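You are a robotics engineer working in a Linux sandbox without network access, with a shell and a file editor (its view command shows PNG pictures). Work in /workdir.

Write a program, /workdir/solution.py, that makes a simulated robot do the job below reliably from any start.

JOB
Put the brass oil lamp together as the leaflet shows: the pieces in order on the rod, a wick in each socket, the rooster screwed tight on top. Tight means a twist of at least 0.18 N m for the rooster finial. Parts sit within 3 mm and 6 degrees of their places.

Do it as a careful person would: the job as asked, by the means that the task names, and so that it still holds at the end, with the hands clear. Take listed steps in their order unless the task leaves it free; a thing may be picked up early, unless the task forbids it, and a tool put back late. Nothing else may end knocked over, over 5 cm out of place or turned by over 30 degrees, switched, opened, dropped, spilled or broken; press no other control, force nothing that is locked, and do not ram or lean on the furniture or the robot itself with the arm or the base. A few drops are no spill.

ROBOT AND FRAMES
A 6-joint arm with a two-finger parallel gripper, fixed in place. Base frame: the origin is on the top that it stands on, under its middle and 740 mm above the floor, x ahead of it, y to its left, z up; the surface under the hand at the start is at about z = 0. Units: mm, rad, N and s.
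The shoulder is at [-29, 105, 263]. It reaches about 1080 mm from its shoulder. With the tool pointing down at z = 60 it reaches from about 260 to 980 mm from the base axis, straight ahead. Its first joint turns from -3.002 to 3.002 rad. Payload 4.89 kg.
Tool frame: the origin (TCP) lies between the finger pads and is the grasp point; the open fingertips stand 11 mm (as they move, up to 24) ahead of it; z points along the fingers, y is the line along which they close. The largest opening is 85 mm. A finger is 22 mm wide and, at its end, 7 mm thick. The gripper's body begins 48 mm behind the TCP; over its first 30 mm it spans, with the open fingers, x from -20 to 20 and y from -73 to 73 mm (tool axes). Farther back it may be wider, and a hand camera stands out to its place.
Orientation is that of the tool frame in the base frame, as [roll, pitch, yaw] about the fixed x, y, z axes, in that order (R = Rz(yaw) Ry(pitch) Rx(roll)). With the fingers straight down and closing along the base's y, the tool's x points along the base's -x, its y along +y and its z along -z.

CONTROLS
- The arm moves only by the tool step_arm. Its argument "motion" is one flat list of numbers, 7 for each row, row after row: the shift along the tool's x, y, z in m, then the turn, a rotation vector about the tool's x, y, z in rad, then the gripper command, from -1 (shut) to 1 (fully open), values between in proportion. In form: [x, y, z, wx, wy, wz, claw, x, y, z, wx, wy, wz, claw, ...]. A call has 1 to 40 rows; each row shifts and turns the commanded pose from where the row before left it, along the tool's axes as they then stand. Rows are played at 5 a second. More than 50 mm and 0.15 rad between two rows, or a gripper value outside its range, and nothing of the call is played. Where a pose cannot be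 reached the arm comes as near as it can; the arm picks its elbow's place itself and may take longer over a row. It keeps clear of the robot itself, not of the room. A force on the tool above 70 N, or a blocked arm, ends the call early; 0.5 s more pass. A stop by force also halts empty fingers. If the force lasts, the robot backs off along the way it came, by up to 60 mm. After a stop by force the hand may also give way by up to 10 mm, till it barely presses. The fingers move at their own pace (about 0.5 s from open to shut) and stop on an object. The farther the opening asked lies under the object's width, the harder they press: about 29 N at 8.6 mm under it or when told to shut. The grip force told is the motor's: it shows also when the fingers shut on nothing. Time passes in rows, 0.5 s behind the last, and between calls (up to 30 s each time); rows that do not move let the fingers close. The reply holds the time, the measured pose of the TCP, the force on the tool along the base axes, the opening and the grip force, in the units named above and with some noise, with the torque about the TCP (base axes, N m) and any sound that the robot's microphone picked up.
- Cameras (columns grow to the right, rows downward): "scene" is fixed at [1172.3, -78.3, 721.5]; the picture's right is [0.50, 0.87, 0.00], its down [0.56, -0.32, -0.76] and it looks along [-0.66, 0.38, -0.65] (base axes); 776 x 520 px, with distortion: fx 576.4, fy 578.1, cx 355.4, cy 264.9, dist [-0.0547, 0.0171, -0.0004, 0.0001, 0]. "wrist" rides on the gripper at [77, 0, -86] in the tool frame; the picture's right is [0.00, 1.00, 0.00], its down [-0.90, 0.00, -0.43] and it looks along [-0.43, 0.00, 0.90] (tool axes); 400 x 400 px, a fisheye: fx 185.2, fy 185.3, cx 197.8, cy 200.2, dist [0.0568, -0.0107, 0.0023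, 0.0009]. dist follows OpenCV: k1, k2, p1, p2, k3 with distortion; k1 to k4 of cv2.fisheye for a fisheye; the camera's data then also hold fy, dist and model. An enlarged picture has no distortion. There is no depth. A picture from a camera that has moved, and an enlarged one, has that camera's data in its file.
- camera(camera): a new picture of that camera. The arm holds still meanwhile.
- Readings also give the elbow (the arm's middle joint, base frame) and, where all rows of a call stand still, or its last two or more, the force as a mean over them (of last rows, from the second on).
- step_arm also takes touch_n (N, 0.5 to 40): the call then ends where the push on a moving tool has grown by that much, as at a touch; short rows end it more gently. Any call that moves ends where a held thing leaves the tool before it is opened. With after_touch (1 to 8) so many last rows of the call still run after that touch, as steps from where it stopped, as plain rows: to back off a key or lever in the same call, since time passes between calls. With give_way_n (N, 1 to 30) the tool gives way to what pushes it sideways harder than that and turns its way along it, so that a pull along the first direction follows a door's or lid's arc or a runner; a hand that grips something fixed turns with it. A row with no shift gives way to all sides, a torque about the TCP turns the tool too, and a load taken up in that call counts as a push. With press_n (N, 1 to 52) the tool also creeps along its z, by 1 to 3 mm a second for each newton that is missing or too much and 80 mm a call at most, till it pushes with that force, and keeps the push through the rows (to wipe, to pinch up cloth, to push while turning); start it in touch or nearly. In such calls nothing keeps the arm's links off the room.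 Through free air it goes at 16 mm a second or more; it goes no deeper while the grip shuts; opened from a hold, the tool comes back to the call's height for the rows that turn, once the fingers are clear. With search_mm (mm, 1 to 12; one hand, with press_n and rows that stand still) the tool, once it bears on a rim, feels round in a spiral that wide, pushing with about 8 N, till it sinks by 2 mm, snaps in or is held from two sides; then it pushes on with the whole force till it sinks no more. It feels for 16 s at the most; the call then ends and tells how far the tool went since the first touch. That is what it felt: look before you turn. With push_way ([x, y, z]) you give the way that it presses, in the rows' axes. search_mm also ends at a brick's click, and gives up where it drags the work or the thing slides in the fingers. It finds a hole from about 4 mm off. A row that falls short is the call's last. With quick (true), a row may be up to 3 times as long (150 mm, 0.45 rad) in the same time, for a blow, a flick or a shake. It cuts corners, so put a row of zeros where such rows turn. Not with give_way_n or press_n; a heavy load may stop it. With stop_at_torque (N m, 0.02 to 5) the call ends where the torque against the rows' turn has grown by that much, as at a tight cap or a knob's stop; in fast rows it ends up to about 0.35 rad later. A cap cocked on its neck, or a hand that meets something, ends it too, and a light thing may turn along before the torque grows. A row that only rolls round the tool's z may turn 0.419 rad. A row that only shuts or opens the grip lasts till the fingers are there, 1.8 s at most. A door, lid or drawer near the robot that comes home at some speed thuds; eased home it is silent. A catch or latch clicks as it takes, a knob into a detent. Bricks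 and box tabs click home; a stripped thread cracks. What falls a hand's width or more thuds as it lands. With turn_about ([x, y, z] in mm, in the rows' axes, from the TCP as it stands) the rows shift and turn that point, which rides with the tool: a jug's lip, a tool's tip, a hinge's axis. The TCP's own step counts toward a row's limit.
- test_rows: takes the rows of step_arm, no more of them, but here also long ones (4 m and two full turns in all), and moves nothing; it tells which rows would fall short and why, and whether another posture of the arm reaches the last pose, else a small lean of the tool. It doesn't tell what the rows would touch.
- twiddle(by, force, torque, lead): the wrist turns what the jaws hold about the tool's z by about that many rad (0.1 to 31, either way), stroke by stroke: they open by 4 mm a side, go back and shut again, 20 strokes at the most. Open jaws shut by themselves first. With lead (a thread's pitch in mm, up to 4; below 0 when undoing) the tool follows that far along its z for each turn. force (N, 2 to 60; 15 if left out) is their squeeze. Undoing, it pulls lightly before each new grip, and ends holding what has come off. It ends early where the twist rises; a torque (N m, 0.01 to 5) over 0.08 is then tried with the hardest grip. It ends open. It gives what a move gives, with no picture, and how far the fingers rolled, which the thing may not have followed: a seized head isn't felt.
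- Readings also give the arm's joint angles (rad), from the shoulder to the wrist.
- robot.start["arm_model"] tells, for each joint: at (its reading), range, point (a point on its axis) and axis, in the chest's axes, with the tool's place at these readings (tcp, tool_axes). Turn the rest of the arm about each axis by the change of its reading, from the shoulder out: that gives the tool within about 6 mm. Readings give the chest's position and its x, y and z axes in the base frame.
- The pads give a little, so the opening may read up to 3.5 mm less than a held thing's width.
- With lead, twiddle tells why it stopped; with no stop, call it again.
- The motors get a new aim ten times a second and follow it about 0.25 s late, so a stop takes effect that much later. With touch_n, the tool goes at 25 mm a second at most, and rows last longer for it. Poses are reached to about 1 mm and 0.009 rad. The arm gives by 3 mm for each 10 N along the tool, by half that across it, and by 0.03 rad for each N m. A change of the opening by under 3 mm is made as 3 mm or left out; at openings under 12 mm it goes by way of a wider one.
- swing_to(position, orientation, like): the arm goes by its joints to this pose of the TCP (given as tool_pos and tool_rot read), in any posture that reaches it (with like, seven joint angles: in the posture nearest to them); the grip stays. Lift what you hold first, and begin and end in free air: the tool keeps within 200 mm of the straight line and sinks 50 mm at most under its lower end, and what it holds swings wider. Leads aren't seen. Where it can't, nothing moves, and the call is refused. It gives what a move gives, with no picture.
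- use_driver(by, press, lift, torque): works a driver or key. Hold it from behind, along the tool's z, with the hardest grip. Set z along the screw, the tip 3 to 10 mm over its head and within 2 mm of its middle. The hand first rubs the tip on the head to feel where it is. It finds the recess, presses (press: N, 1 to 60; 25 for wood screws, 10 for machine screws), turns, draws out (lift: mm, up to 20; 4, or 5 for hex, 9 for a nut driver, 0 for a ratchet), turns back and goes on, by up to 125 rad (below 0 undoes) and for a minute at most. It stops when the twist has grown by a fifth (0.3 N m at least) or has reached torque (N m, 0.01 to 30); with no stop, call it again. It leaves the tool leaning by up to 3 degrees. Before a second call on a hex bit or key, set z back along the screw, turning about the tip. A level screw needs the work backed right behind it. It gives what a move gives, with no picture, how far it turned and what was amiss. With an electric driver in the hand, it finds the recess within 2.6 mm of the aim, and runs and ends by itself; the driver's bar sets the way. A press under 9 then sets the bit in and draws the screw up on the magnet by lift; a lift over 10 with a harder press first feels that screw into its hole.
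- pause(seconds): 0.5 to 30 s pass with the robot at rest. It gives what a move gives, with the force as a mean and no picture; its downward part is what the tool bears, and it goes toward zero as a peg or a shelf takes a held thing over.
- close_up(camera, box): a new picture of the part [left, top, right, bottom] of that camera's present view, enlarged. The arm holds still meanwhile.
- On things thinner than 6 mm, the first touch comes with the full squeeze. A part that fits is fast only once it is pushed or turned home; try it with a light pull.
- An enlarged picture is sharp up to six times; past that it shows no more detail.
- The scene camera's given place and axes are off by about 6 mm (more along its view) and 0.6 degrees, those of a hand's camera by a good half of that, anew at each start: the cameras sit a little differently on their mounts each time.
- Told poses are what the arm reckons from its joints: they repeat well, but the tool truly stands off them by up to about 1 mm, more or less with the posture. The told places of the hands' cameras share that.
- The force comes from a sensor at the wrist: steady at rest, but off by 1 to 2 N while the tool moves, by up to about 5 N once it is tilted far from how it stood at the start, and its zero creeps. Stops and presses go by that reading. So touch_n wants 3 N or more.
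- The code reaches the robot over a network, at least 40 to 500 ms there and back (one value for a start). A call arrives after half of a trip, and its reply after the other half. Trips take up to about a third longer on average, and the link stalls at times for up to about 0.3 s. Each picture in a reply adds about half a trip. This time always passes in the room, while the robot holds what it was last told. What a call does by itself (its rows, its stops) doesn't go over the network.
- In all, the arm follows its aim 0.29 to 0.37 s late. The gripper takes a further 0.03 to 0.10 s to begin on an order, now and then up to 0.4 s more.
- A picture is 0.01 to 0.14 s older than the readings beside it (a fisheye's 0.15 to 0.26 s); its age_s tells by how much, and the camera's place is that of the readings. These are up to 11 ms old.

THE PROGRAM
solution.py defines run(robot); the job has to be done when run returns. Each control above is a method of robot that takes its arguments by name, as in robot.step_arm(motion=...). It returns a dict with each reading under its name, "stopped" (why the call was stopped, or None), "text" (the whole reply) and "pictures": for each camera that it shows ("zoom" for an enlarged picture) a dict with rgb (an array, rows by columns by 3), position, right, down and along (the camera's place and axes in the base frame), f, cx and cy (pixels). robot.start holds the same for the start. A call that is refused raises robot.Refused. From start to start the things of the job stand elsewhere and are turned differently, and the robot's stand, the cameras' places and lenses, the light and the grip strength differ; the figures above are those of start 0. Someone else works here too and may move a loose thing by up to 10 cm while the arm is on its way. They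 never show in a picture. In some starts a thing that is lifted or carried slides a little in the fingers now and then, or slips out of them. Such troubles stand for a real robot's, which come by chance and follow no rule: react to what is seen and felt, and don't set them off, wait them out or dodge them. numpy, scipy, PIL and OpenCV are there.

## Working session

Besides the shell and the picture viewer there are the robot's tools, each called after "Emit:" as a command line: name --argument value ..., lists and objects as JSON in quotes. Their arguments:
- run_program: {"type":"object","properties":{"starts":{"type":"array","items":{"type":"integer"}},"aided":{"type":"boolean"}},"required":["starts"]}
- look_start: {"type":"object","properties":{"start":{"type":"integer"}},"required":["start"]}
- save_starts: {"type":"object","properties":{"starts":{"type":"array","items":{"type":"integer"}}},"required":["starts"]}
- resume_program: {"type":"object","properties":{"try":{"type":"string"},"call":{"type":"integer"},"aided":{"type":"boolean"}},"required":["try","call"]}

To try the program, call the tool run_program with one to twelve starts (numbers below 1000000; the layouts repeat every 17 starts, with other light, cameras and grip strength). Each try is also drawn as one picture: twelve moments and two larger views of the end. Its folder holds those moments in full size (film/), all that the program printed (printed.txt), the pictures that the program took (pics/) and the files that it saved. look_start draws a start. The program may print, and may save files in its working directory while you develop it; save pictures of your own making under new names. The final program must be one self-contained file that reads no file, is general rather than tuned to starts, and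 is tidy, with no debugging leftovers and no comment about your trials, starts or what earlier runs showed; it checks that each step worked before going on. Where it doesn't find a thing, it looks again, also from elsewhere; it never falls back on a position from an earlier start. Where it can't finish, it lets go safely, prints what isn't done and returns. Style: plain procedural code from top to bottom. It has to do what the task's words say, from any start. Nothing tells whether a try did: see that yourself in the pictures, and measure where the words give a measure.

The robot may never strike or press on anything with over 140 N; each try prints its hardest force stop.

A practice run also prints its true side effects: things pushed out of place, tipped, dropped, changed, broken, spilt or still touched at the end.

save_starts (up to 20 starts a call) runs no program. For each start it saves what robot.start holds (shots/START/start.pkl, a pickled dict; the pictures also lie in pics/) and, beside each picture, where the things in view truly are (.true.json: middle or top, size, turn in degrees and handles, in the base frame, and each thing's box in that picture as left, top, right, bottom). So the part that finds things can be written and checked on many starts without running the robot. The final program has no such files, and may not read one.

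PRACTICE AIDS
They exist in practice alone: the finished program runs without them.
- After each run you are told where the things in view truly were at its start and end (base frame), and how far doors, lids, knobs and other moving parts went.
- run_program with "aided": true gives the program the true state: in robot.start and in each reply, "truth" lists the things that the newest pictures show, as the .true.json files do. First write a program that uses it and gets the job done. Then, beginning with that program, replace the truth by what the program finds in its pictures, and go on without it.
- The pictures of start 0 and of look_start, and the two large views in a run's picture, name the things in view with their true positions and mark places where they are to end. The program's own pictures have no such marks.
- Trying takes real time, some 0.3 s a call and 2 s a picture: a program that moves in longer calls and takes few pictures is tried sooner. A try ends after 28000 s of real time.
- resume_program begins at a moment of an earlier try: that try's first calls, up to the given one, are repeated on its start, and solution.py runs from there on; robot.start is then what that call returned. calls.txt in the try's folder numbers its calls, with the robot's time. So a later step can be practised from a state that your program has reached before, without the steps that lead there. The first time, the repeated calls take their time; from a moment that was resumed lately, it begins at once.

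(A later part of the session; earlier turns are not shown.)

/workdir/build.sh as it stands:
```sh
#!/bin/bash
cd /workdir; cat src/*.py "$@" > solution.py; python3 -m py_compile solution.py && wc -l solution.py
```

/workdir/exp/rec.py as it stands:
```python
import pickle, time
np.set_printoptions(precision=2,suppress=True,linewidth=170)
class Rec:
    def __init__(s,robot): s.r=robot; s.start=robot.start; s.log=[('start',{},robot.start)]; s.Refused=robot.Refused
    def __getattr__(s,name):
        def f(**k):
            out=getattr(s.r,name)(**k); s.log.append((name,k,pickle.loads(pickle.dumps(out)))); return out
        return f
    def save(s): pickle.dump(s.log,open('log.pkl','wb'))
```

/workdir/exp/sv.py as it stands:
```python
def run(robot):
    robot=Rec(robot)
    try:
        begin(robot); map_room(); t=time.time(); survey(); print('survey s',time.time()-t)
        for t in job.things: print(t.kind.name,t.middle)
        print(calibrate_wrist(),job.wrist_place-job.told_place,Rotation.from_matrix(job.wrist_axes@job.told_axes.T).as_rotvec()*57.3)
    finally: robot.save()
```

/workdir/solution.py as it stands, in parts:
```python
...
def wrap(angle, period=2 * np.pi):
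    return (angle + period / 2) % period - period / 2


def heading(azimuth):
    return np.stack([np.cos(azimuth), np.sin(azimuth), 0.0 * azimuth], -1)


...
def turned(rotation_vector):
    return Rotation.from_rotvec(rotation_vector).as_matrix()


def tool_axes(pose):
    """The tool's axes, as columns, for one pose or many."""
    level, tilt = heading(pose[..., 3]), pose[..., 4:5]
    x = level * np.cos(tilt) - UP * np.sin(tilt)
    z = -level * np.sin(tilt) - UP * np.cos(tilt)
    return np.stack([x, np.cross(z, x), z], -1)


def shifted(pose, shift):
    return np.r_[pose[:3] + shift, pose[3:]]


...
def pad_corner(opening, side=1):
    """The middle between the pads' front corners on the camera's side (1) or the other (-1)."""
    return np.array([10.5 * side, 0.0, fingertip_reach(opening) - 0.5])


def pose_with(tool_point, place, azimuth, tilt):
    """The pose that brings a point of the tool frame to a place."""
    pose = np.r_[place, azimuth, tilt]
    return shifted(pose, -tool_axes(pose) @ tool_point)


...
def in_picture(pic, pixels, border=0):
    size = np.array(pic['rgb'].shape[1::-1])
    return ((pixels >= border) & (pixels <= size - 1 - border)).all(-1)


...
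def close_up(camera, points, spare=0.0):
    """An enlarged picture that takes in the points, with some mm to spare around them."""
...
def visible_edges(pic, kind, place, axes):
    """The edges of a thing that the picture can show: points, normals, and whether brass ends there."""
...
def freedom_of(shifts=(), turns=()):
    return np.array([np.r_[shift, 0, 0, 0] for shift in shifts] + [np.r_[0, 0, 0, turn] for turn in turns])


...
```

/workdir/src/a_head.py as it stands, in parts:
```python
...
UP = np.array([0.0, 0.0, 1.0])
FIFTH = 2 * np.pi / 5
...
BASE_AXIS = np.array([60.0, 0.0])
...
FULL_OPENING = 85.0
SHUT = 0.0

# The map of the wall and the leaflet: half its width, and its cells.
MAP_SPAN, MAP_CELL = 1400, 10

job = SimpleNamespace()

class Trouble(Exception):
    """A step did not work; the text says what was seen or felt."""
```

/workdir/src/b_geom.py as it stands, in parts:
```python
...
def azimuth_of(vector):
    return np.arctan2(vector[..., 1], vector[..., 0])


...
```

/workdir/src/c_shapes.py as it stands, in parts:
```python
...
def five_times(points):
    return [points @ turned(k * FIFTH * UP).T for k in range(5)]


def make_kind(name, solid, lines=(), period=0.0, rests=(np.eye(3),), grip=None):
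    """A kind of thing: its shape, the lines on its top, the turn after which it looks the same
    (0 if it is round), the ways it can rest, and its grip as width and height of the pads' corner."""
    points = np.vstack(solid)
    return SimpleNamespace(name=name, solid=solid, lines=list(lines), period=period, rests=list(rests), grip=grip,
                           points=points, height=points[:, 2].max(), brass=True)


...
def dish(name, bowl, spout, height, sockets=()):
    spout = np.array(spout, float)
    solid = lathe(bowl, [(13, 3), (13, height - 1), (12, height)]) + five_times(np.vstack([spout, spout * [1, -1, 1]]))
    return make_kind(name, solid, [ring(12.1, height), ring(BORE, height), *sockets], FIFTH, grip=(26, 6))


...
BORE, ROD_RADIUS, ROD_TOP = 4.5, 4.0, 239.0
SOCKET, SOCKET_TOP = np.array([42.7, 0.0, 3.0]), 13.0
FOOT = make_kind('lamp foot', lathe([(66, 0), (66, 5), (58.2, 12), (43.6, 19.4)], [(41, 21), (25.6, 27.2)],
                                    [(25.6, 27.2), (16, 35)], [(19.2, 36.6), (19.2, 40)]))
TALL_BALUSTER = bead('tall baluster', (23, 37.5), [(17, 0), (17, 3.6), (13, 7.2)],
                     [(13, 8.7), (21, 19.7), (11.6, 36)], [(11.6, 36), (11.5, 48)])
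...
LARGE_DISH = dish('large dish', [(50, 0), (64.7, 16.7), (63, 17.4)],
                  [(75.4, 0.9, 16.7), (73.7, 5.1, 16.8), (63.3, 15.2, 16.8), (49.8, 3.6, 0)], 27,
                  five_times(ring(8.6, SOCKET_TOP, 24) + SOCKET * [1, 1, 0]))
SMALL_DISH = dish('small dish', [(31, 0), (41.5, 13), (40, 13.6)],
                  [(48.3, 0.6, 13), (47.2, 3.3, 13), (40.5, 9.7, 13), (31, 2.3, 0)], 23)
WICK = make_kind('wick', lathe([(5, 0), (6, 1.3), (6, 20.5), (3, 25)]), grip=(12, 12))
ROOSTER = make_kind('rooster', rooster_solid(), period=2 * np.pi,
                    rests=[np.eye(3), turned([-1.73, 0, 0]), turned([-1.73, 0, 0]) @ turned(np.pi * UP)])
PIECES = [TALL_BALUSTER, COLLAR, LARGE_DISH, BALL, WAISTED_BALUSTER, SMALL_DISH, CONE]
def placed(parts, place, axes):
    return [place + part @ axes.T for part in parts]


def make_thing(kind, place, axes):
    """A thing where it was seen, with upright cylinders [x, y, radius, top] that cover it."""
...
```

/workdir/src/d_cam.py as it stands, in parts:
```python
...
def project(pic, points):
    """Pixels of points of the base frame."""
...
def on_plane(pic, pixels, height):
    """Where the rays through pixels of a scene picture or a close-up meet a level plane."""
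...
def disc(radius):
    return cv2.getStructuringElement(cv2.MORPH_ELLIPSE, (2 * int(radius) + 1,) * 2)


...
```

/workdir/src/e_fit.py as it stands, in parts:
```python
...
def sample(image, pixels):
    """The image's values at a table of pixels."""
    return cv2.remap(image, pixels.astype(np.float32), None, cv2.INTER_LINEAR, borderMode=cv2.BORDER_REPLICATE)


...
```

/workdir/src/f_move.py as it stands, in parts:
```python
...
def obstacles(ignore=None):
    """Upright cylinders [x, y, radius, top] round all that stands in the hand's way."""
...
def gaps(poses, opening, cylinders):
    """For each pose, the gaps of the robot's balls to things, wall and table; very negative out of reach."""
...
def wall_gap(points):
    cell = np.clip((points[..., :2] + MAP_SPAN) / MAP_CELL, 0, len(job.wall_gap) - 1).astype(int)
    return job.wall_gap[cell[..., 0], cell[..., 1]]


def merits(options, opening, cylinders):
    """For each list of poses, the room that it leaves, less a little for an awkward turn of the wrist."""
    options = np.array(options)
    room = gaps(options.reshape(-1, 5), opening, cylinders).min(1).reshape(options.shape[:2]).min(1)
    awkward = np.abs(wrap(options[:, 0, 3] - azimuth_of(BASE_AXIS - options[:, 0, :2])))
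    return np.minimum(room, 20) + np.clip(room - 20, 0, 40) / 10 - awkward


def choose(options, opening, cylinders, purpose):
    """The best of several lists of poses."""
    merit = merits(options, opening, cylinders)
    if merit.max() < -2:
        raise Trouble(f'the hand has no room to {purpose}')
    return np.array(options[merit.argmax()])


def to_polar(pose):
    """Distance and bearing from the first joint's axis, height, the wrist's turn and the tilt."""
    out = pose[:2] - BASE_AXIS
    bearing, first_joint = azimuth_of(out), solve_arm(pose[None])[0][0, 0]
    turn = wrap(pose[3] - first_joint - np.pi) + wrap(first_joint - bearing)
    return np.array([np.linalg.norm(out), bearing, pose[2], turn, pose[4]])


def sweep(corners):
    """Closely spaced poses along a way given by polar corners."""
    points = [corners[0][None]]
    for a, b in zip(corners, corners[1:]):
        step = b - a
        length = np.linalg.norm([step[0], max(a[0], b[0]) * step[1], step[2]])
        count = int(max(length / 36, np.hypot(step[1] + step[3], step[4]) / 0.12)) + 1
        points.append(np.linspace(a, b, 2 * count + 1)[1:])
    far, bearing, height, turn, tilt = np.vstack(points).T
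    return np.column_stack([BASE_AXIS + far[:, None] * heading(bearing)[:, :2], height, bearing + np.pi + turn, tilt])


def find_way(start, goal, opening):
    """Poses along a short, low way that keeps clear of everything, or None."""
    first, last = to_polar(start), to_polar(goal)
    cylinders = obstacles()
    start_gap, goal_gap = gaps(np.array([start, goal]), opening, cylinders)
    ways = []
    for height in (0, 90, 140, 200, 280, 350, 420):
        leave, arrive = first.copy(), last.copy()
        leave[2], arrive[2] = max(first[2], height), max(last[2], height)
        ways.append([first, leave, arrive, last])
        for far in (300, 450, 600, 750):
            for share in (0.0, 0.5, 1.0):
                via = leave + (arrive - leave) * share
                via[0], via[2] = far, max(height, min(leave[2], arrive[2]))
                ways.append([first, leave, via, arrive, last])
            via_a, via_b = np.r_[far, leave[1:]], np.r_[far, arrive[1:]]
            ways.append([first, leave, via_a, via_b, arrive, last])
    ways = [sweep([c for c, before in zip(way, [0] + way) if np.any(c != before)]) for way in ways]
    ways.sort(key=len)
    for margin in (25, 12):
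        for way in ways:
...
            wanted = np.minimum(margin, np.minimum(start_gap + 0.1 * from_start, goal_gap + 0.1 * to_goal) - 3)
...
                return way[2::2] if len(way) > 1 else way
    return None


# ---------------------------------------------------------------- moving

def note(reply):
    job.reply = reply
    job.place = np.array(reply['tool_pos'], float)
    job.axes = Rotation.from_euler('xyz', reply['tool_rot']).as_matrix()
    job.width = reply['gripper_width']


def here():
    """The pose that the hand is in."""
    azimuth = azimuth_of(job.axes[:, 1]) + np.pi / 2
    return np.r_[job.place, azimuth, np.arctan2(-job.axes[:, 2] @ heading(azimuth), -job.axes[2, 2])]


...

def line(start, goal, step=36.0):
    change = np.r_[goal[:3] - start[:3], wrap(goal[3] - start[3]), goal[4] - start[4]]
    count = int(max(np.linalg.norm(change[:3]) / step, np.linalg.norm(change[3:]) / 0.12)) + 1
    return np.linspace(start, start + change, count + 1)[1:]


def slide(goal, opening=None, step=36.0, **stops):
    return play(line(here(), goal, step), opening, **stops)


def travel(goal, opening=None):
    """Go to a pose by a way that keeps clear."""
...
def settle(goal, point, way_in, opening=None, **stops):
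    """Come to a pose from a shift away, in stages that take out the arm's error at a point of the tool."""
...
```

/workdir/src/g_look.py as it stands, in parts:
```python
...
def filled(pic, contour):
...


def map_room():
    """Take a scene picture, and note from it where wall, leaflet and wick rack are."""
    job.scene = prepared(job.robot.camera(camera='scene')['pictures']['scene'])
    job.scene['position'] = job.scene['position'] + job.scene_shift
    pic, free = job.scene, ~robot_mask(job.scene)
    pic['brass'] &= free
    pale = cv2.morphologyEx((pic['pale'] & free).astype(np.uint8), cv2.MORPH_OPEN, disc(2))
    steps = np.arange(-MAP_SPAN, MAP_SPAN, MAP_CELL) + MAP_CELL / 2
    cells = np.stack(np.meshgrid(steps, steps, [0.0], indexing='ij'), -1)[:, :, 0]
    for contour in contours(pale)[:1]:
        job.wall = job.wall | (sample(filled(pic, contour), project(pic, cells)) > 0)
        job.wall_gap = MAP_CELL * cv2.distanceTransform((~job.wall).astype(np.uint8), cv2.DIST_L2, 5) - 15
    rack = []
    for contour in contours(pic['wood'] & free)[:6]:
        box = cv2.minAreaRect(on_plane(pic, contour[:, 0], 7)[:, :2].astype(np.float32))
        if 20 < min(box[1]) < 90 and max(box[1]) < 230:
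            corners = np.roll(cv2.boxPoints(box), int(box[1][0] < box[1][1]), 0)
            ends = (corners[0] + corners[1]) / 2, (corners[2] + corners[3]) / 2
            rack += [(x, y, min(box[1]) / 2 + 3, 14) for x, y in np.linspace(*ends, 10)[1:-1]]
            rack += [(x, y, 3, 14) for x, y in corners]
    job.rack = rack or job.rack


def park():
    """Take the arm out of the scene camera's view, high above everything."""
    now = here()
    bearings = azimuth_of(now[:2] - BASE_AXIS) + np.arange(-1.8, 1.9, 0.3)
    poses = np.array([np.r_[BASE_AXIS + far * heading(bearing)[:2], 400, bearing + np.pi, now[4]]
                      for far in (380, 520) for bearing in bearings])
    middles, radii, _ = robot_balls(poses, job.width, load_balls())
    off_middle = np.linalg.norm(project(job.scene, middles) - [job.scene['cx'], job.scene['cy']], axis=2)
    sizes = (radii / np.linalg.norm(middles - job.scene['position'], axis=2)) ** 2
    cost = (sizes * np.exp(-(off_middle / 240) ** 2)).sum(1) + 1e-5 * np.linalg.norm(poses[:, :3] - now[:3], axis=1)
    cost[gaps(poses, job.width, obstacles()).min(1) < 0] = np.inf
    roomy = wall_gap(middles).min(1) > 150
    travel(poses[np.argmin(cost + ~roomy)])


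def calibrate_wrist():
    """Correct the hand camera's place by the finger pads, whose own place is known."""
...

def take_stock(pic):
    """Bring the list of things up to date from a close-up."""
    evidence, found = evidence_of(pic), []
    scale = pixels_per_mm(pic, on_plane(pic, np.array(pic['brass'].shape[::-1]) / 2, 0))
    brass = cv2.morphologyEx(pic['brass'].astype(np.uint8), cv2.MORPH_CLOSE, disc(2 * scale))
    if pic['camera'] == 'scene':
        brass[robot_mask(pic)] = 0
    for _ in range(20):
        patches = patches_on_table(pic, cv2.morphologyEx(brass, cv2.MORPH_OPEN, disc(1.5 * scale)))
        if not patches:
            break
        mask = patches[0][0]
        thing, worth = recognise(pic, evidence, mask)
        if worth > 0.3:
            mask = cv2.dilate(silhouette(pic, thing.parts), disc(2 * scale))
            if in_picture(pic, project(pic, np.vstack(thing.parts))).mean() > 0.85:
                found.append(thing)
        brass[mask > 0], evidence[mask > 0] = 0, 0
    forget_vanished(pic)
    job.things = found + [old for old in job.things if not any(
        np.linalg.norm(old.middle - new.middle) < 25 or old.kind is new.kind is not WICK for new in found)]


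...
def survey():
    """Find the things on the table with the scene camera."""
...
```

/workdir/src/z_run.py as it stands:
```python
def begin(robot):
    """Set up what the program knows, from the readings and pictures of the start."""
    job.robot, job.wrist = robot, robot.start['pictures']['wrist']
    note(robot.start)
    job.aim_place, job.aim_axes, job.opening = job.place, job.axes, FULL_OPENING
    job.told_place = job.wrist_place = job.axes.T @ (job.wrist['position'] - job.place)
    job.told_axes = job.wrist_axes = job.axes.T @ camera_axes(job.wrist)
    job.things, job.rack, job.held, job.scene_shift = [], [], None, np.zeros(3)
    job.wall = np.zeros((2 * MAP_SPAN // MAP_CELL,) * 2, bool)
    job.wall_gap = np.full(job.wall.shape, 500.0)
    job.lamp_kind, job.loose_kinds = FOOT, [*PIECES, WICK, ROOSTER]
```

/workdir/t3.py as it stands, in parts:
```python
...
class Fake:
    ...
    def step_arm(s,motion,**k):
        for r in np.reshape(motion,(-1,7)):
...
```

View /workdir/v/a.png

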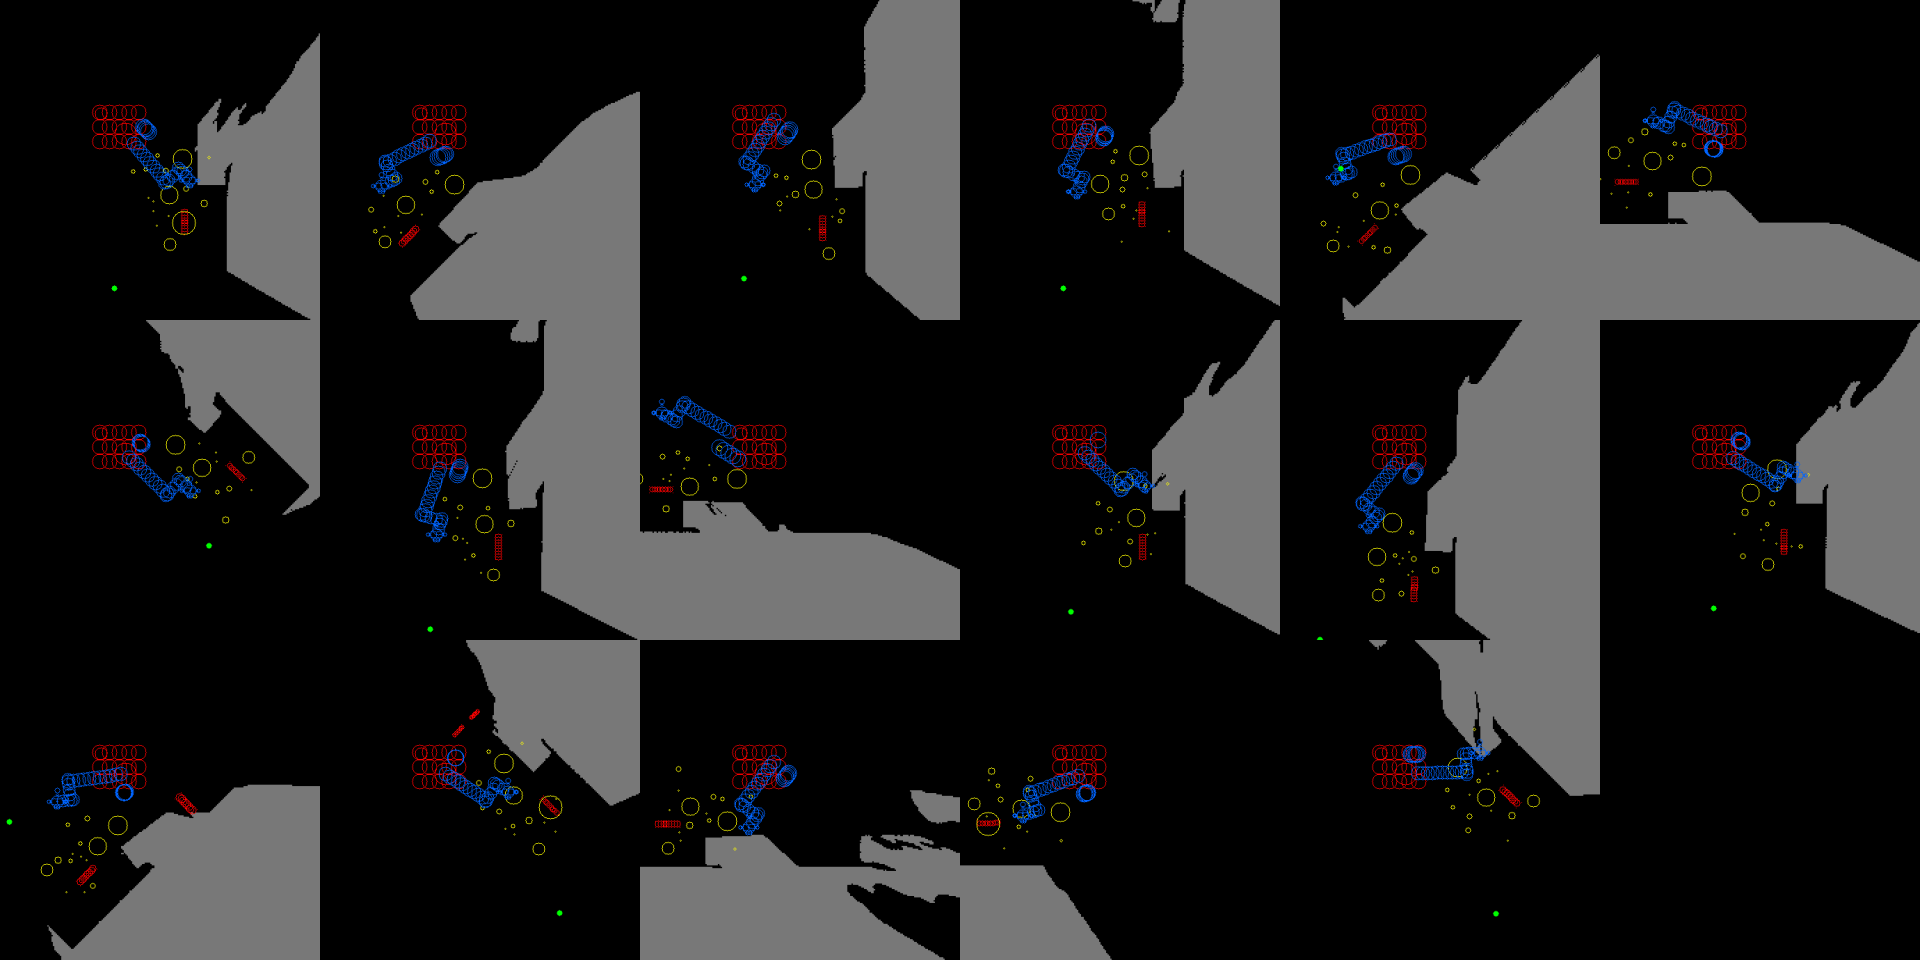

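```bash
cd /workdir && python3 - <<'E'
s=open('src/g_look.py').read()
s=s.replace("""        job.wall_gap = MAP_CELL * cv2.distanceTransform((~job.wall).astype(np.uint8), cv2.DIST_L2, 5) - 15
""","""        outside, inside = (cv2.distanceTransform(m.astype(np.uint8), cv2.DIST_L2, 5) for m in (~job.wall, job.wall))
        job.wall_gap = MAP_CELL * (outside - inside) - 15
""")
open('src/g_look.py','w').write(s)
E
./build.sh exp/rec.py exp/sv.py; cat > t4.py <<'E'
from t3 import *
for n in range(17):
    r=Fake(n); begin(r); map_room(); a=here(); t=time.time()
    try: park(); print(n,a[:3],here(),round(time.time()-t,1))
    except Trouble as e: print(n,e)
E
python3 t4.py; python3 t3.py 3
```

```text
817 solution.py
0 [397.6 462.  275.4] [284.2  306.81 400.     4.08   0.  ] 0.0
1 [ 436.6 -457.7  260.3] [ 256.97 -481.25  400.      1.96   -0.  ] 0.0
2 [426.6 -73.5 291.9] [ 393.87 -181.47  400.      2.64    0.  ] 0.0
3 [478.8 -61.5 297.9] [ 529.18 -224.22  400.      2.7    -0.  ] 0.0
4 there is no free way for the arm
5 there is no free way for the arm
6 [325.1 466.9 355.2] [573.81  79.97 400.     3.3   -0.  ] 0.0
7 [641.7 -62.7 268.5] [ 537.45 -206.02  400.      2.73    0.  ] 0.0
8 there is no free way for the arm
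9 [290.  429.8 322.9] [330.3  267.09 400.     3.92   0.  ] 0.0
10 [ 583.8 -262.2  313.8] [ 435.44 -359.78  400.      2.38    0.  ] 0.0
11 there is no free way for the arm
12 [ 264.3 -489.   351.8] [ 109.71 -517.62  400.      1.67    0.  ] 0.0
13 [193.1 451.6 265.1] [270.35 316.47 400.     4.13   0.  ] 0.0
14 [ 445.5 -117.1  348.3] [372.53 216.16 400.     3.75   0.  ] 0.0
15 [ 362.9 -445.7  300.6] [438.96 -28.05 400.     3.07   0.  ] 0.0
16 there is no free way for the arm
3 15.18651556968689 9 [ 529.18 -224.22  400.      2.7    -0.  ] 12
[('tall baluster', [346.0, 411.0, 20.0]), ('wick', [442.0, 432.0, 12.0]), ('wick', [750.0, 587.0, 12.0]), ('wick', [827.0, 251.0, 12.0]), ('ball bead', [253.0, 188.0, 13.0]), ('cone bead', [180.0, 203.0, 9.0]), ('rooster', [356.0, 275.0, 12.0]), ('flat collar', [453.0, 256.0, 6.0]), ('waisted baluster', [575.0, 261.0, 16.0]), ('wick', [663.0, 335.0, 12.0]), ('wick', [603.0, 355.0, 12.0]), ('small dish', [630.0, 154.0, 12.0]), ('lamp foot', [410.0, 99.0, 22.0])]
```

```bash
cd /workdir && cat > t4.py <<'E'
from t3 import *
def fw(start,goal,opening):
    first,last=to_polar(start),to_polar(goal); print(' polar',first,last)
    leave=first.copy(); leave[2]=400
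    way=sweep([first,leave,last]); g=gaps(way,opening,obstacles()); print(g.min(1)[::3].round(),g.argmin(1)[::3],g.shape)
    return None
S.find_way=fw
for n in (4,5,8,11,16):
    r=Fake(n); begin(r); map_room()
    try: park()
    except Trouble as e: print(n,e)
E
python3 t4.py
```

```text
 polar [592.48  -1.   264.8    1.     0.  ] [520.   -2.5 400.    0.    0. ]
[ 90.  91.  91.  92.  85.  71.  57.  40.  23.   5. -15. -34. -52. -74. -90. -72. -51. -31. -11.   8.] [57 57 57 57 34 35 36 36 36 37 37 37 38 38 38 38 38 38 38 38] (59, 141)
4 there is no free way for the arm
 polar [524.43  -1.75 311.8    1.75   0.  ] [380.     3.03 400.     0.     0.  ]
[ -38.  -38.  -37.  -16.    5.   26.   45.   62.   77.   92.   57.   17.  -14.  -54.  -84. -104. -126. -134. -146. -154. -112.  -70.  -14.   21.   31.   53.   81.   75.
   69.   64.   59.   56.   53.   53.   35.   16.   -3.  -20.  -35.  -47.  -51.  -46.  -35.  -27.  -20.  -11.    1.   14.   30.] [ 38  38  38  38  38  38  37  37  37  36  89  89  78  78  78  78  78  78  78  78  78  78  93 105 106 106  33  33  33  33  33  33  33  33  61  61  61  61  61  61  61  61
  60  58  57  57  57  57  57] (147, 141)
5 there is no free way for the arm
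 polar [796.03  -1.95 227.9    1.95  -0.  ] [520.    -2.55 400.     0.    -0.  ]
[-10. -17. -20. -16. -30. -55. -78. -89. -73. -70. -55. -49. -37. -28. -18.  -6.   2.  13.  23.] [33 33 33 33 33 33 33 33 34 34 35 35 35 36 36 37 37 37 38] (55, 141)
8 there is no free way for the arm
 polar [542.93   1.28 289.3   -1.27  -0.  ] [380.     2.78 400.     0.    -0.  ]
[-104. -104. -104. -114. -104. -104.  -84.  -53.  -23.   21.   15.   -5.  -22.  -32.  -34.  -27.  -21.  -15.   -5.] [79 79 79 79 79 79 79 91 89 91 61 61 61 61 61 59 57 57 57] (57, 141)
11 there is no free way for the arm
 polar [557.34   1.84 258.1   -1.84  -0.  ] [380.     0.94 400.    -0.    -0.  ]
[-73. -73. -73. -73. -46.   8.  48.  93.  87.  67.  48.  30.  16.] [114 114 114 114  93  93  93  57  33  33  33  33  33] (39, 141)
16 there is no free way for the arm
```

```bash
cd /workdir && python3 - <<'E'
s=open('src/f_move.py').read()
a=s.index('def find_way('); b=s.index('# ---------------------------------------------------------------- moving')
s=s[:a]+'''def ways_between(first, last):
    """Lists of polar corners: up, across and down, straight or by a detour, the shortest first."""
    chance = np.random.default_rng(0)
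    ways = []
    for height in (0, 90, 140, 200, 290, 350, 420):
        leave, arrive = first.copy(), last.copy()
        leave[2], arrive[2] = max(first[2], height), max(last[2], height)
        ways.append([first, leave, arrive, last])
        for detour in range(36):
            shares = np.sort(chance.choice([0, 0, 0.5, 1, 1], (1 + detour % 2, 5)), 0)
            vias = leave + (arrive - leave) * shares
            if detour > 8:
                vias[:, 0] = chance.choice([300, 380, 460, 560, 680, 800])
                vias[:, 1] += chance.normal(0, 0.15)
            ways.append([first, leave, *vias, arrive, last])
    return sorted(ways, key=lambda way: np.linalg.norm(np.diff(way, axis=0) * [1, 500, 1.3, 150, 150], axis=1).sum())


def find_way(start, goal, opening):
    """Poses along a short, low way that keeps clear of everything, or None."""
    cylinders = obstacles()
    start_gap, goal_gap = gaps(np.array([start, goal]), opening, cylinders)
    ways = ways_between(to_polar(start), to_polar(goal))
    for margin in (28, 14):
        for corners in ways:
            way = sweep(corners)
            from_start = np.linalg.norm(way[:, :2] - start[:2], axis=1, keepdims=True)
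            to_goal = np.linalg.norm(way[:, :2] - goal[:2], axis=1, keepdims=True)
            wanted = np.minimum(margin, np.minimum(start_gap + 0.1 * from_start, goal_gap + 0.1 * to_goal) - 3)
            if all((gaps(way[k::4], opening, cylinders) >= wanted[k::4]).all() for k in range(min(4, len(way)))):
                return way[2::2] if len(way) > 1 else way
    return None


'''+s[b:]
s=s.replace("""        count = int(max(length / 36, np.hypot(step[1] + step[3], step[4]) / 0.12)) + 1
""","""        count = int(np.ceil(max(length / 36, np.hypot(step[1] + step[3], step[4]) / 0.12) - 1e-6))
""")
open('src/f_move.py','w').write(s)
s=open('src/g_look.py').read()
s=s.replace("""    bearings = azimuth_of(now[:2] - BASE_AXIS) + np.arange(-1.8, 1.9, 0.3)
""","""    aim = on_plane(job.scene, np.array([job.scene['cx'], job.scene['cy']]), 0)
    bearings = np.clip(azimuth_of(aim[:2] - BASE_AXIS) + np.arange(-1.5, 1.6, 0.3), -1.5, 2.0)
""")
open('src/g_look.py','w').write(s)
E
./build.sh exp/rec.py exp/sv.py; cat > t4.py <<'E'
from t3 import *
for n in range(17):
    r=Fake(n); begin(r); map_room(); a=here(); t=time.time()
    try: park(); print(n,here()[:2].round(),round(time.time()-t,1),end='; ')
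    except Trouble as e: print(n,e)
E
python3 t4.py
```

```text
823 solution.py
0 [344. 253.] 0.0; 1 [ 257. -481.] 0.0; 2 [ 409. -151.] 0.0; 3 [ 414. -139.] 0.0; 4 [  97. -519.] 0.0; 5 [ 150. -369.] 0.0; 6 [568. 110.] 0.0; 7 [ 563. -131.] 0.0; 8 [  97. -519.] 0.5; 9 [352. 244.] 0.0; 10 [ 437. -358.] 0.0; 11 [ 316. -281.] 0.0; 12 [  97. -519.] 0.0; 13 [117. 376.] 0.0; 14 [358. 235.] 0.1; 15 [434. -66.] 0.0; 16 there is no free way for the arm
```

```bash
cd /workdir && python3 - <<'E'
s=open('src/g_look.py').read()
s=s.replace("""        job.wall = job.wall | (sample(filled(pic, contour), project(pic, cells)) > 0)
        outside, inside = (cv2.distanceTransform(m.astype(np.uint8), cv2.DIST_L2, 5) for m in (~job.wall, job.wall))
""","""        job.wall = cv2.morphologyEx(job.wall | sample(filled(pic, contour), project(pic, cells)), cv2.MORPH_CLOSE, disc(12))
        outside, inside = (cv2.distanceTransform(mask, cv2.DIST_L2, 5) for mask in (1 - job.wall, job.wall))
""")
open('src/g_look.py','w').write(s)
s=open('src/z_run.py').read()
s=s.replace("* 2, bool)","* 2, np.uint8)")
open('src/z_run.py','w').write(s)
E
./build.sh exp/rec.py exp/sv.py; python3 t4.py
```

```text
823 solution.py
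0 [344. 253.] 0.0; 1 [ 257. -481.] 0.0; 2 [ 409. -151.] 0.0; 3 [ 414. -139.] 0.0; 4 [  97. -519.] 0.0; 5 [ 150. -369.] 0.0; 6 [568. 110.] 0.0; 7 [ 563. -131.] 0.0; 8 [  97. -519.] 0.5; 9 [352. 244.] 0.0; 10 [ 437. -358.] 0.0; 11 [ 316. -281.] 0.0; 12 [  97. -519.] 0.0; 13 [117. 376.] 0.0; 14 [358. 235.] 0.1; 15 [434. -66.] 0.0; 16 [261. 323.] 0.0; 
```

```bash
cd /workdir && cat > src/h_pick.py <<'E'
# ---------------------------------------------------------------- finding and taking

def known(kind):
    return [thing for thing in job.things if thing.kind is kind]


def lamp():
    return find(job.lamp_kind)


def look_from_above(spot):
    """Look down on a spot of the table with the hand camera, if the arm can get there."""
    tilt = here()[4] if job.held else 0.3
    sight = np.array([77.0, 0.0, -86.0])
    options = [[pose_with(sight, spot + 60 * heading(azimuth) + 360 * UP, azimuth, tilt)] for azimuth in AZIMUTHS]
    if merits(options, job.width, obstacles()).max() > 10:
        travel(choose(options, job.width, obstacles(), 'look')[0])
        take_stock(close_up('wrist', spot[None], 200))


def find(kind):
    """The nearest thing of a kind.  If none is known, look for it with the one camera and then the other."""
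    if not known(kind):
        survey()
    if not known(kind):
        steps = np.arange(-1100, 1101, 220.0)
        spots = [np.array([x, y, 0.0]) for x in steps for y in steps if 250 < np.hypot(x, y) < 1150]
        for spot in sorted(spots, key=lambda spot: np.linalg.norm(spot - scene_aim()))[:16]:
            if not known(kind) and wall_gap(spot) > 0:
                look_from_above(spot)
    if not known(kind):
        raise Trouble(f'no {kind.name} is to be seen')
    return min(known(kind), key=lambda thing: np.linalg.norm(thing.place[:2] - job.place[:2]))


def inspect(kind, options_for, opening, purpose):
    """Go over a thing and look until it is where it was thought to be.  Gives it and the best poses for it."""
    for _ in range(6):
        thing = find(kind)
        travel(choose(options_for(thing), opening, obstacles(thing), purpose)[0], opening)
        job.things = [other for other in job.things if other is not thing] + [thing]
        take_stock(close_up('wrist', thing.middle[None], 110))
        seen = [new for new in known(kind) if new is not thing and np.linalg.norm(new.middle - thing.middle) < 12]
        job.things = [other for other in job.things if other is not thing]
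        if seen:
            return seen[0], choose(options_for(seen[0]), opening, obstacles(seen[0]), purpose)
    raise Trouble(f'the hand camera does not find the {kind.name}')


def check_place(thing, slack=3.0):
    """A thing as a close look with the hand camera shows it, and how clearly it does."""
    pic = close_up('wrist', np.vstack(thing.parts), 6 + slack)
    freedom = freedom_of(2 * np.eye(3), [0.05 * UP] if thing.kind.period else [])
    place, axes, share = fit(pic, thing.kind, thing.place, thing.axes, freedom, slack)
    return make_thing(thing.kind, place, axes), share


def check_held():
    """Look how the thing sits between the fingers now."""
    held = job.held
    if job.width < job.held_width - 4:
        job.held = None
        raise Trouble(f'the {held.kind.name} is no longer between the fingers')
    pic = close_up('wrist', np.vstack(placed(held.parts, job.place, job.axes)), 8)
    x, y, z = job.axes.T
    freedom = freedom_of([3 * x, 0.5 * y, 3 * z], [0.02 * x, 0.1 * y, 0.02 * z])
    start = job.place + job.axes @ held.place, job.axes @ held.axes
    place, axes, share = max((fit(pic, held.kind, *start, freedom, slack) for slack in (1.5, 6)), key=lambda f: f[2])
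    if share < 0.3:
        raise Trouble(f'the {held.kind.name} does not sit in the fingers as it should')
    job.held = make_thing(held.kind, job.axes.T @ (place - job.place), job.axes.T @ axes)


def grasp(thing, poses, width, opening):
    """From over a thing, go down to the last of the poses, take hold of it and lift it a little."""
    name, point = thing.kind.name, pad_corner(width)
    travel(poses[0], opening)
    slide(poses[-3], touch_n=TOUCH)
    bias = None if job.reply['stopped'] else settle(poses[-1], point, poses[-2, :3] - poses[-1, :3], touch_n=TOUCH)
    seen, share = (thing, 0.0) if bias is None else check_place(thing)
    job.things = [other for other in job.things if other is not thing]
    if share < 0.35:
        slide(poses[0])
        raise Trouble(f'the {name} is not between the open fingers')
    goal = shifted(poses[-1], seen.place - thing.place)
    if np.linalg.norm(seen.place - thing.place) > 0.7:
        slide(goal + bias, touch_n=TOUCH)
    place, axes = job.axes.T @ (seen.place - job.place), job.axes.T @ seen.axes
    grip(SHUT)
    if abs(job.width - width + 1) > 4:
        grip(opening)
        slide(poses[0])
        raise Trouble(f'the fingers closed to {job.width:.0f} mm on the {name}')
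    place[1] -= (axes @ thing.kind.axis_point + place)[1]
    job.held, job.held_width = make_thing(thing.kind, place, axes), job.width
    slide(shifted(goal, 22 * UP), step=8)
    check_held()


def grip_poses(thing, azimuth, tilt):
    """Poses from high over an upright thing down to its grip, with the pads' low corners by its axis."""
    width, height = thing.kind.grip
    pose = pose_with(pad_corner(width) - [2, 0, 0], thing.place + height * UP, azimuth, tilt)
    return [shifted(pose, rise * UP) for rise in RISES]


def pick_up(kind, tilts):
    width = kind.grip[0]
    opening = width + 16
    thing, poses = inspect(kind, lambda seen: [grip_poses(seen, azimuth, tilt) for tilt in tilts for azimuth in AZIMUTHS],
                           opening, f'take the {kind.name}')
    grasp(thing, poses, width, opening)


def upright_pose(place, azimuth):
    """The pose in which the held thing stands upright on a place."""
    axis = job.held.axes[:, 2]
    return pose_with(job.held.place, place, azimuth, np.arctan2(-axis[0], -axis[2]))


def let_go(back=45.0):
    """Open the fingers a little and draw them back along their length."""
    grip(job.width + 12)
    job.held = None
    slide(shifted(here(), -back * job.axes[:, 2]), step=12)


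E
cat > src/i_build.py <<'E'
# ---------------------------------------------------------------- building the lamp

def set_lamp(place, axes, parts=()):
    """Note where the lamp stands, and what has been added to it."""
    old = job.lamp_kind
    if parts:
        period = FIFTH if LARGE_DISH in job.mounted else 0.0
        job.lamp_kind = make_kind('lamp', old.solid + list(parts), period=period)
    job.things = [thing for thing in job.things if thing.kind is not old] + [make_thing(job.lamp_kind, place, axes)]


def seat_height(pieces):
    return FOOT.height + sum(piece.height for piece in pieces)


def locate_lamp():
    """Look at the foot with the hand camera, and correct the scene camera by what that shows."""
    before = lamp()
    seen, _ = inspect(FOOT, lambda foot: [[pose_with(np.zeros(3), foot.place + 90 * heading(azimuth) + 210 * UP, azimuth, 0.3)]
                                          for azimuth in AZIMUTHS], FULL_OPENING, 'look at the foot')
    shift = (seen.place - before.place) * [1, 1, 0]
    if np.linalg.norm(shift) < 35:
        job.scene_shift = job.scene_shift + shift
        job.rack = [(x + shift[0], y + shift[1], radius, top) for x, y, radius, top in job.rack]
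        job.things = [make_thing(thing.kind, thing.place + shift, thing.axes) if any(thing is old for old in surveyed)
                      else thing for thing in job.things]


def sight_rod(guess, low, high):
    """An upright plane through the hand camera and the dark rod, as its level normal and offset, or None."""
    pic = close_up('wrist', guess + np.outer([low, high], UP), 18)
    toward = (guess - pic['position']) * [1, 1, 0]
    across = np.cross(UP, toward) / np.linalg.norm(toward)
    offsets = np.arange(-240, 241) / 10
    pixels = project(pic, guess + offsets[:, None] * across + np.linspace(low, high, 40)[:, None, None] * UP)
    strip = sample(pic['smooth'], pixels).sum(2)
    slope = np.median((strip[:, 4:] - strip[:, :-4]) / (strip[:, 4:] + strip[:, :-4] + 10), 0)
    slope = np.pad(slope * in_picture(pic, pixels[:, 2:-2]).all(0), 2)
    falls, rises = (cv2.dilate(sign * slope[None], np.ones((1, 9)))[0] for sign in (-1, 1))
    score = np.minimum(falls[:-80], rises[80:]) * (strip[:, 40:-40].mean(0) < 200)
    middle = score.argmax() + 40
    if score.max() < 0.03:
        return None
    edges = []
    for sign in (-1, 1):
        near = np.clip(middle + 40 * sign + np.arange(-9, 10), 0, len(offsets) - 1)
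        weight = np.maximum(sign * slope[near] - (sign * slope[near]).max() / 2, 0)
        edges.append(offsets[near] @ weight / weight.sum())
    normal = np.cross(UP, toward + np.mean(edges) * across)
    normal /= np.linalg.norm(normal)
    return normal[:2], normal @ pic['position']


def locate_rod(pose):
    """Find the rod from two sides while the held piece hovers over it in the pose."""
    guess = lamp().place * [1, 1, 0]
    high = min(ROD_TOP - 17, ROD_TOP + HOVER - 0.65 * np.abs(job.held.kind.points[:, :2]).max())
    low = max(high - 25, seat_height(job.mounted) + 3)
    planes = []
    for side in (-1, 1):
        slide(shifted(pose, 32 * side * tool_axes(pose)[:, 1]), step=16)
        planes.append(sight_rod(guess, low, high))
    if None not in planes:
        place = np.r_[np.linalg.solve(*map(np.array, zip(*planes))), 0.0]
        if np.linalg.norm(place - guess) < 25:
            set_lamp(place, lamp().axes)
            return True
    job.things = [thing for thing in job.things if thing.kind is not job.lamp_kind]
    return False


def azimuth_at_rod(piece):
    """The side from which the hand has most room to take the held piece down the rod."""
    azimuths = AZIMUTHS
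    if piece is SMALL_DISH:
        spout = tool_axes(upright_pose(np.zeros(3), 0.0)) @ job.held.axes[:, 0]
        azimuths = azimuth_of(lamp().axes[:, 0]) - azimuth_of(spout) + FIFTH * np.arange(5)
    rod = lamp().place * [1, 1, 0]
    heights = np.linspace(ROD_TOP + 45, seat_height(job.mounted), 6)
    options = [[upright_pose(rod + height * UP, azimuth) for height in heights] for azimuth in azimuths]
    others = [cylinder for cylinder in obstacles() if np.linalg.norm(cylinder[:2] - rod[:2]) > 3]
    return choose(options, job.width + 12, others, f'put the {piece.name} on the rod')[0, 3]


def thread_on(piece):
    """Bring the held piece over the rod and a little way down it.  Gives the pose there and the arm's bias."""
    for _ in range(5):
        azimuth = azimuth_at_rod(piece)
        hover = upright_pose(lamp().place * [1, 1, 0] + (ROD_TOP + HOVER) * UP, azimuth)
        travel(shifted(hover, 30 * UP))
        check_held()
        if not locate_rod(upright_pose(lamp().place * [1, 1, 0] + (ROD_TOP + HOVER) * UP, azimuth)):
            slide(shifted(here(), 30 * UP))
            continue
        check_held()
        mouth = upright_pose(lamp().place + (ROD_TOP + 3) * UP, azimuth)
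        bias = settle(mouth, job.held.place, 16 * UP, touch_n=TOUCH)
        if bias is not None and slide(shifted(mouth, -14 * UP) + bias, step=2.5, touch_n=TOUCH):
            return shifted(mouth, -14 * UP) + bias
        slide(shifted(here(), 20 * UP), step=8)
    raise Trouble(f'the {piece.name} does not go over the rod')


def mount(piece):
    """Take a piece from the table and set it down on the others on the rod."""
    pick_up(piece, (0.66, 0.75))
    pose = thread_on(piece)
    seat = seat_height(job.mounted)
    goal = shifted(pose, (seat - (ROD_TOP - 11)) * UP)
    if goal[2] + 5 < pose[2]:
        slide(shifted(goal, 5 * UP), step=5, touch_n=15)
    slide(shifted(goal, -1.5 * UP), step=1.5, touch_n=TOUCH)
    axes = turned(azimuth_of(job.axes @ job.held.axes[:, 0]) * UP)
    let_go()
    seen, share = check_place(make_thing(piece, lamp().place + seat * UP, axes))
    if share < 0.25 or abs(seen.place[2] - seat) > 2.5:
        raise Trouble(f'the {piece.name} is not seen in its place on the rod')
    job.mounted.append(piece)
    parts, axes = placed(piece.solid, seat * UP, np.eye(3)), lamp().axes
    if piece is LARGE_DISH:
        parts, axes = parts + five_times(WICK.points + SOCKET + seat * UP), seen.axes
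    set_lamp(seen.place * [1, 1, 0], axes, parts)
    job.loose_kinds.remove(piece)


def socket_poses(index, azimuth, tilt):
    """Poses that take a wick down into a socket."""
    dish_place = lamp().place + seat_height(PIECES[:2]) * UP
    wick = make_thing(WICK, dish_place + lamp().axes @ five_times(SOCKET)[index], np.eye(3))
    return grip_poses(wick, azimuth, tilt)[1:]


def socket_options(index, tilts):
    outward = azimuth_of(lamp().axes[:, 0]) + index * FIFTH
    return [socket_poses(index, outward + turn, tilt) for tilt in tilts for turn in np.arange(-0.75, 0.8, 0.15)]


def round_sockets(index):
    """The obstacles for a hand that works at one socket."""
    place, top = lamp().place, seat_height(PIECES[:2])
    others = [place + lamp().axes @ socket for k, socket in enumerate(five_times(SOCKET)) if k != index]
    return (obstacles(lamp()) + [(*place[:2], ROD_RADIUS + 1, ROD_TOP + 1), (*place[:2], 13, top + 27)]
            + [(x, y, 6, top + 40) for x, y, _ in others])


def locate_dish():
    """Look at the large dish from close by and note where the lamp stands."""
    height = seat_height(PIECES[:2])
    seen, share = check_place(make_thing(LARGE_DISH, lamp().place * [1, 1, 0] + height * UP, lamp().axes), 5)
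    if share < 0.3:
        job.things = [thing for thing in job.things if thing.kind is not job.lamp_kind]
        return None
    set_lamp(seen.place * [1, 1, 0], seen.axes)
    return seen


def set_wick(index):
    """Take a wick from the table and stand it in a socket."""
    tilts = [tilt for tilt in (0.35, 0.5, 0.66)
             if merits(socket_options(index, [tilt]), 28, round_sockets(index)).max() > 0]
    pick_up(WICK, tilts or [0.35])
    for _ in range(4):
        tilt = upright_pose(np.zeros(3), 0.0)[4]
        azimuth = choose(socket_options(index, [tilt]), 28, round_sockets(index), 'reach the socket')[0, 3]
        travel(socket_poses(index, azimuth, tilt)[0])
        slide(socket_poses(index, azimuth, tilt)[1])
        dish_seen = locate_dish()
        if dish_seen is None:
            continue
        check_held()
        goal = upright_pose(dish_seen.place + dish_seen.axes @ five_times(SOCKET)[index], azimuth)
        bias = settle(shifted(goal, 13 * UP), job.held.place, 14 * UP, touch_n=TOUCH)
        if bias is not None:
            slide(shifted(goal, -1.5 * UP) + bias, step=2, touch_n=TOUCH)
            if here()[2] < goal[2] + 2:
                let_go()
                return
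        slide(shifted(goal, 40 * UP), step=8)
    raise Trouble('the wick does not go into its socket')


E
python3 - <<'E'
s=open('/workdir/src/i_build.py').read()
s=s.replace("    before = lamp()\n","    before, surveyed = lamp(), list(job.things)\n")
s=s.replace("""    seen, _ = inspect(FOOT, lambda foot: [[pose_with(np.zeros(3), foot.place + 90 * heading(azimuth) + 210 * UP, azimuth, 0.3)]
                                          for azimuth in AZIMUTHS], FULL_OPENING, 'look at the foot')
""","""    seen, _ = inspect(FOOT, lambda foot: [[np.r_[foot.place + 30 * heading(azimuth) + 290 * UP, azimuth, 0.2]]
                                          for azimuth in AZIMUTHS], FULL_OPENING, 'look at the foot')
""")
open('/workdir/src/i_build.py','w').write(s)
s=open('/workdir/src/h_pick.py').read()
s=s.replace("    place[1] -= (axes @ thing.kind.axis_point + place)[1]\n","    place[1] = 0.0\n")
s=s.replace("        job.things = [other for other in job.things if other is not thing] + [thing]\n","")
open('/workdir/src/h_pick.py','w').write(s)
s=open('/workdir/src/a_head.py').read()
s=s.replace("SHUT = 0.0\n","""SHUT = 0.0
TOUCH = 5.0                                  # N of push that end a careful move
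HOVER = 12.0                                 # gap between a held piece and the rod's tip while looking
RISES = (120, 70, 35, 16, 0)                 # heights over a grip by which the hand comes down
AZIMUTHS = np.arange(36) * 2 * np.pi / 36
""")
open('/workdir/src/a_head.py','w').write(s)
s=open('/workdir/src/g_look.py').read()
s=s.replace("""def park():""",'''def scene_aim():
    return on_plane(job.scene, np.array([job.scene['cx'], job.scene['cy']]), 0)


def park():''').replace("""    aim = on_plane(job.scene, np.array([job.scene['cx'], job.scene['cy']]), 0)
    bearings = np.clip(azimuth_of(aim[:2]""","""    bearings = np.clip(azimuth_of(scene_aim()[:2]""")
s=s.replace("""            if in_picture(pic, project(pic, np.vstack(thing.parts))).mean() > 0.85:
                found.append(thing)
""","""            if in_picture(pic, project(pic, np.vstack(thing.parts))).mean() > 0.85:
                found.append(as_before(thing))
""").replace("def take_stock(pic):",'''def as_before(thing):
    """The lamp looks the same after a fifth of a turn: keep the numbering of its sockets."""
    if thing.kind is not job.lamp_kind or not thing.kind.period:
        return thing
    job.lamp_yaw += wrap(azimuth_of(thing.axes[:, 0]) - job.lamp_yaw, FIFTH)
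    return make_thing(thing.kind, thing.place, turned(job.lamp_yaw * UP))


def take_stock(pic):''')
open('/workdir/src/g_look.py','w').write(s)
s=open('/workdir/src/i_build.py').read()
s=s.replace("    old = job.lamp_kind\n","    old, job.lamp_yaw = job.lamp_kind, azimuth_of(axes[:, 0])\n")
open('/workdir/src/i_build.py','w').write(s)
s=open('/workdir/src/f_move.py').read()
s=s.replace("def line(start, goal",'''def grip(opening):
    """Move the fingers while the arm holds still."""
    job.opening = min(opening, FULL_OPENING)
    note(job.robot.step_arm(motion=[0.0] * 6 + [float(2 * job.opening / FULL_OPENING - 1)] + [0.0] * 6
                            + [float(2 * job.opening / FULL_OPENING - 1)]))


def line(start, goal''')
open('/workdir/src/f_move.py','w').write(s)
s=open('/workdir/src/z_run.py').read()
s=s.replace("job.lamp_kind, job.loose_kinds = FOOT, [*PIECES, WICK, ROOSTER]","job.lamp_kind, job.lamp_yaw, job.mounted, job.loose_kinds = FOOT, 0.0, [], [*PIECES, WICK, ROOSTER]")
open('/workdir/src/z_run.py','w').write(s)
s=open('/workdir/src/c_shapes.py').read()
s=s.replace("(23, 37.5)","(23, 38.5)").replace("(46, 2)","(46, 3.7)").replace("(34, 4)","(34, 5)").replace("(32, 2)","(32, 3.7)").replace("(36, 2)","(36, 3.7)").replace("grip=(26, 6)","grip=(26, 8)").replace("grip=(12, 12)","grip=(12, 13.5)")
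open('/workdir/src/c_shapes.py','w').write(s)
E
cat > exp/dev.py <<'E'
import pickle, time, sys, traceback, os
np.set_printoptions(precision=2,suppress=True,linewidth=200)
def _who():
    f=sys._getframe(2); n=[]
    while f and len(n)<3:
        if f.f_code.co_name not in ('play','f','<genexpr>','<lambda>','_fit','slide'): n.append(f.f_code.co_name)
        f=f.f_back
    return '<'.join(n[:2])
class Rec:
    def __init__(s,robot): s.r=robot; s.start=robot.start; s.log=[('start',{},robot.start)]; s.Refused=robot.Refused; s.out=open('trace.txt','w')
    def say(s,*a): print(len(s.log)-1,*a,file=s.out,flush=True)
    def __getattr__(s,name):
        def f(**k):
            out=getattr(s.r,name)(**k); s.log.append((name,k,pickle.loads(pickle.dumps(out))))
            if 'tool_pos' in out:
                s.say(name,_who(),'t',out['time_s'],'n',len(k.get('motion',[]))//7,np.array(out['tool_pos']),'err',(np.array(out['tool_pos'])-job.aim_place).round(1),'F',np.array(out.get('mean force',out['contact_force'])).round(1),'T',np.array(out['wrist_torque']),'w',out['gripper_width'],out['stopped'] or '',out.get('sound',''),[l for l in out['text'].split('\n') if 'sound' in l or 'hear' in l] or '')
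            return out
        return f
    def save(s): pickle.dump(s.log,open('log.pkl','wb'))
_fit0=fit
def fit(pic,kind,place,axes,freedom,slack=3.0):
    r=_fit0(pic,kind,place,axes,freedom,slack); w=_who()
    if 'recognise' not in w:
        job.robot.say('  fit',w,getattr(kind,'name','pads'),r[0],'d',r[0]-place,'turn',(Rotation.from_matrix(r[1]@axes.T).as_rotvec()*57.3).round(1),'share',round(r[2],2))
        im=np.ascontiguousarray(pic['rgb'][...,::-1]).copy()
        for P,N,b in visible_edges(pic,kind,r[0],r[1]):
            for u,v in project(pic,P).round().astype(int): im[v,u]=(255,0,255)
        cv2.imwrite(f'fit_{len(job.robot.log)-1:04d}_{slack:g}.jpg',im[::-1,::-1])
    return r
_rec0=recognise
def recognise(pic,ev,mask):
    r=_rec0(pic,ev,mask); job.robot.say('  rec',pic['camera'],r[0] and r[0].kind.name,r[0] and r[0].middle.round(1),round(r[1],2)); return r
def checkpoint(name):
    d={k:v for k,v in vars(job).items() if k!='robot'}
    pickle.dump((d,PIECES,WICK,ROOSTER,FOOT),open(f'ck_{len(job.robot.log)-1:04d}.pkl','wb')); job.robot.say('CHECKPOINT',name)
E
cat > exp/r1.py <<'E'
def run(robot):
    robot=Rec(robot)
    try:
        begin(robot); map_room(); survey()
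        print(calibrate_wrist(),job.wrist_place-job.told_place,Rotation.from_matrix(job.wrist_axes@job.told_axes.T).as_rotvec()*57.3)
        locate_lamp(); print(job.scene_shift)
        for p in PIECES:
            mount(p); print('mounted',p.name,job.reply['time_s'])
            if p is LARGE_DISH:
                for k in range(5): set_wick(k); print('wick',k)
    except Trouble as e: print('TROUBLE',e)
    finally: robot.save()
E
./build.sh exp/dev.py exp/r1.py; python3 -m pyflakes solution.py 2>/dev/null | head
```

```text
1183 solution.py
```

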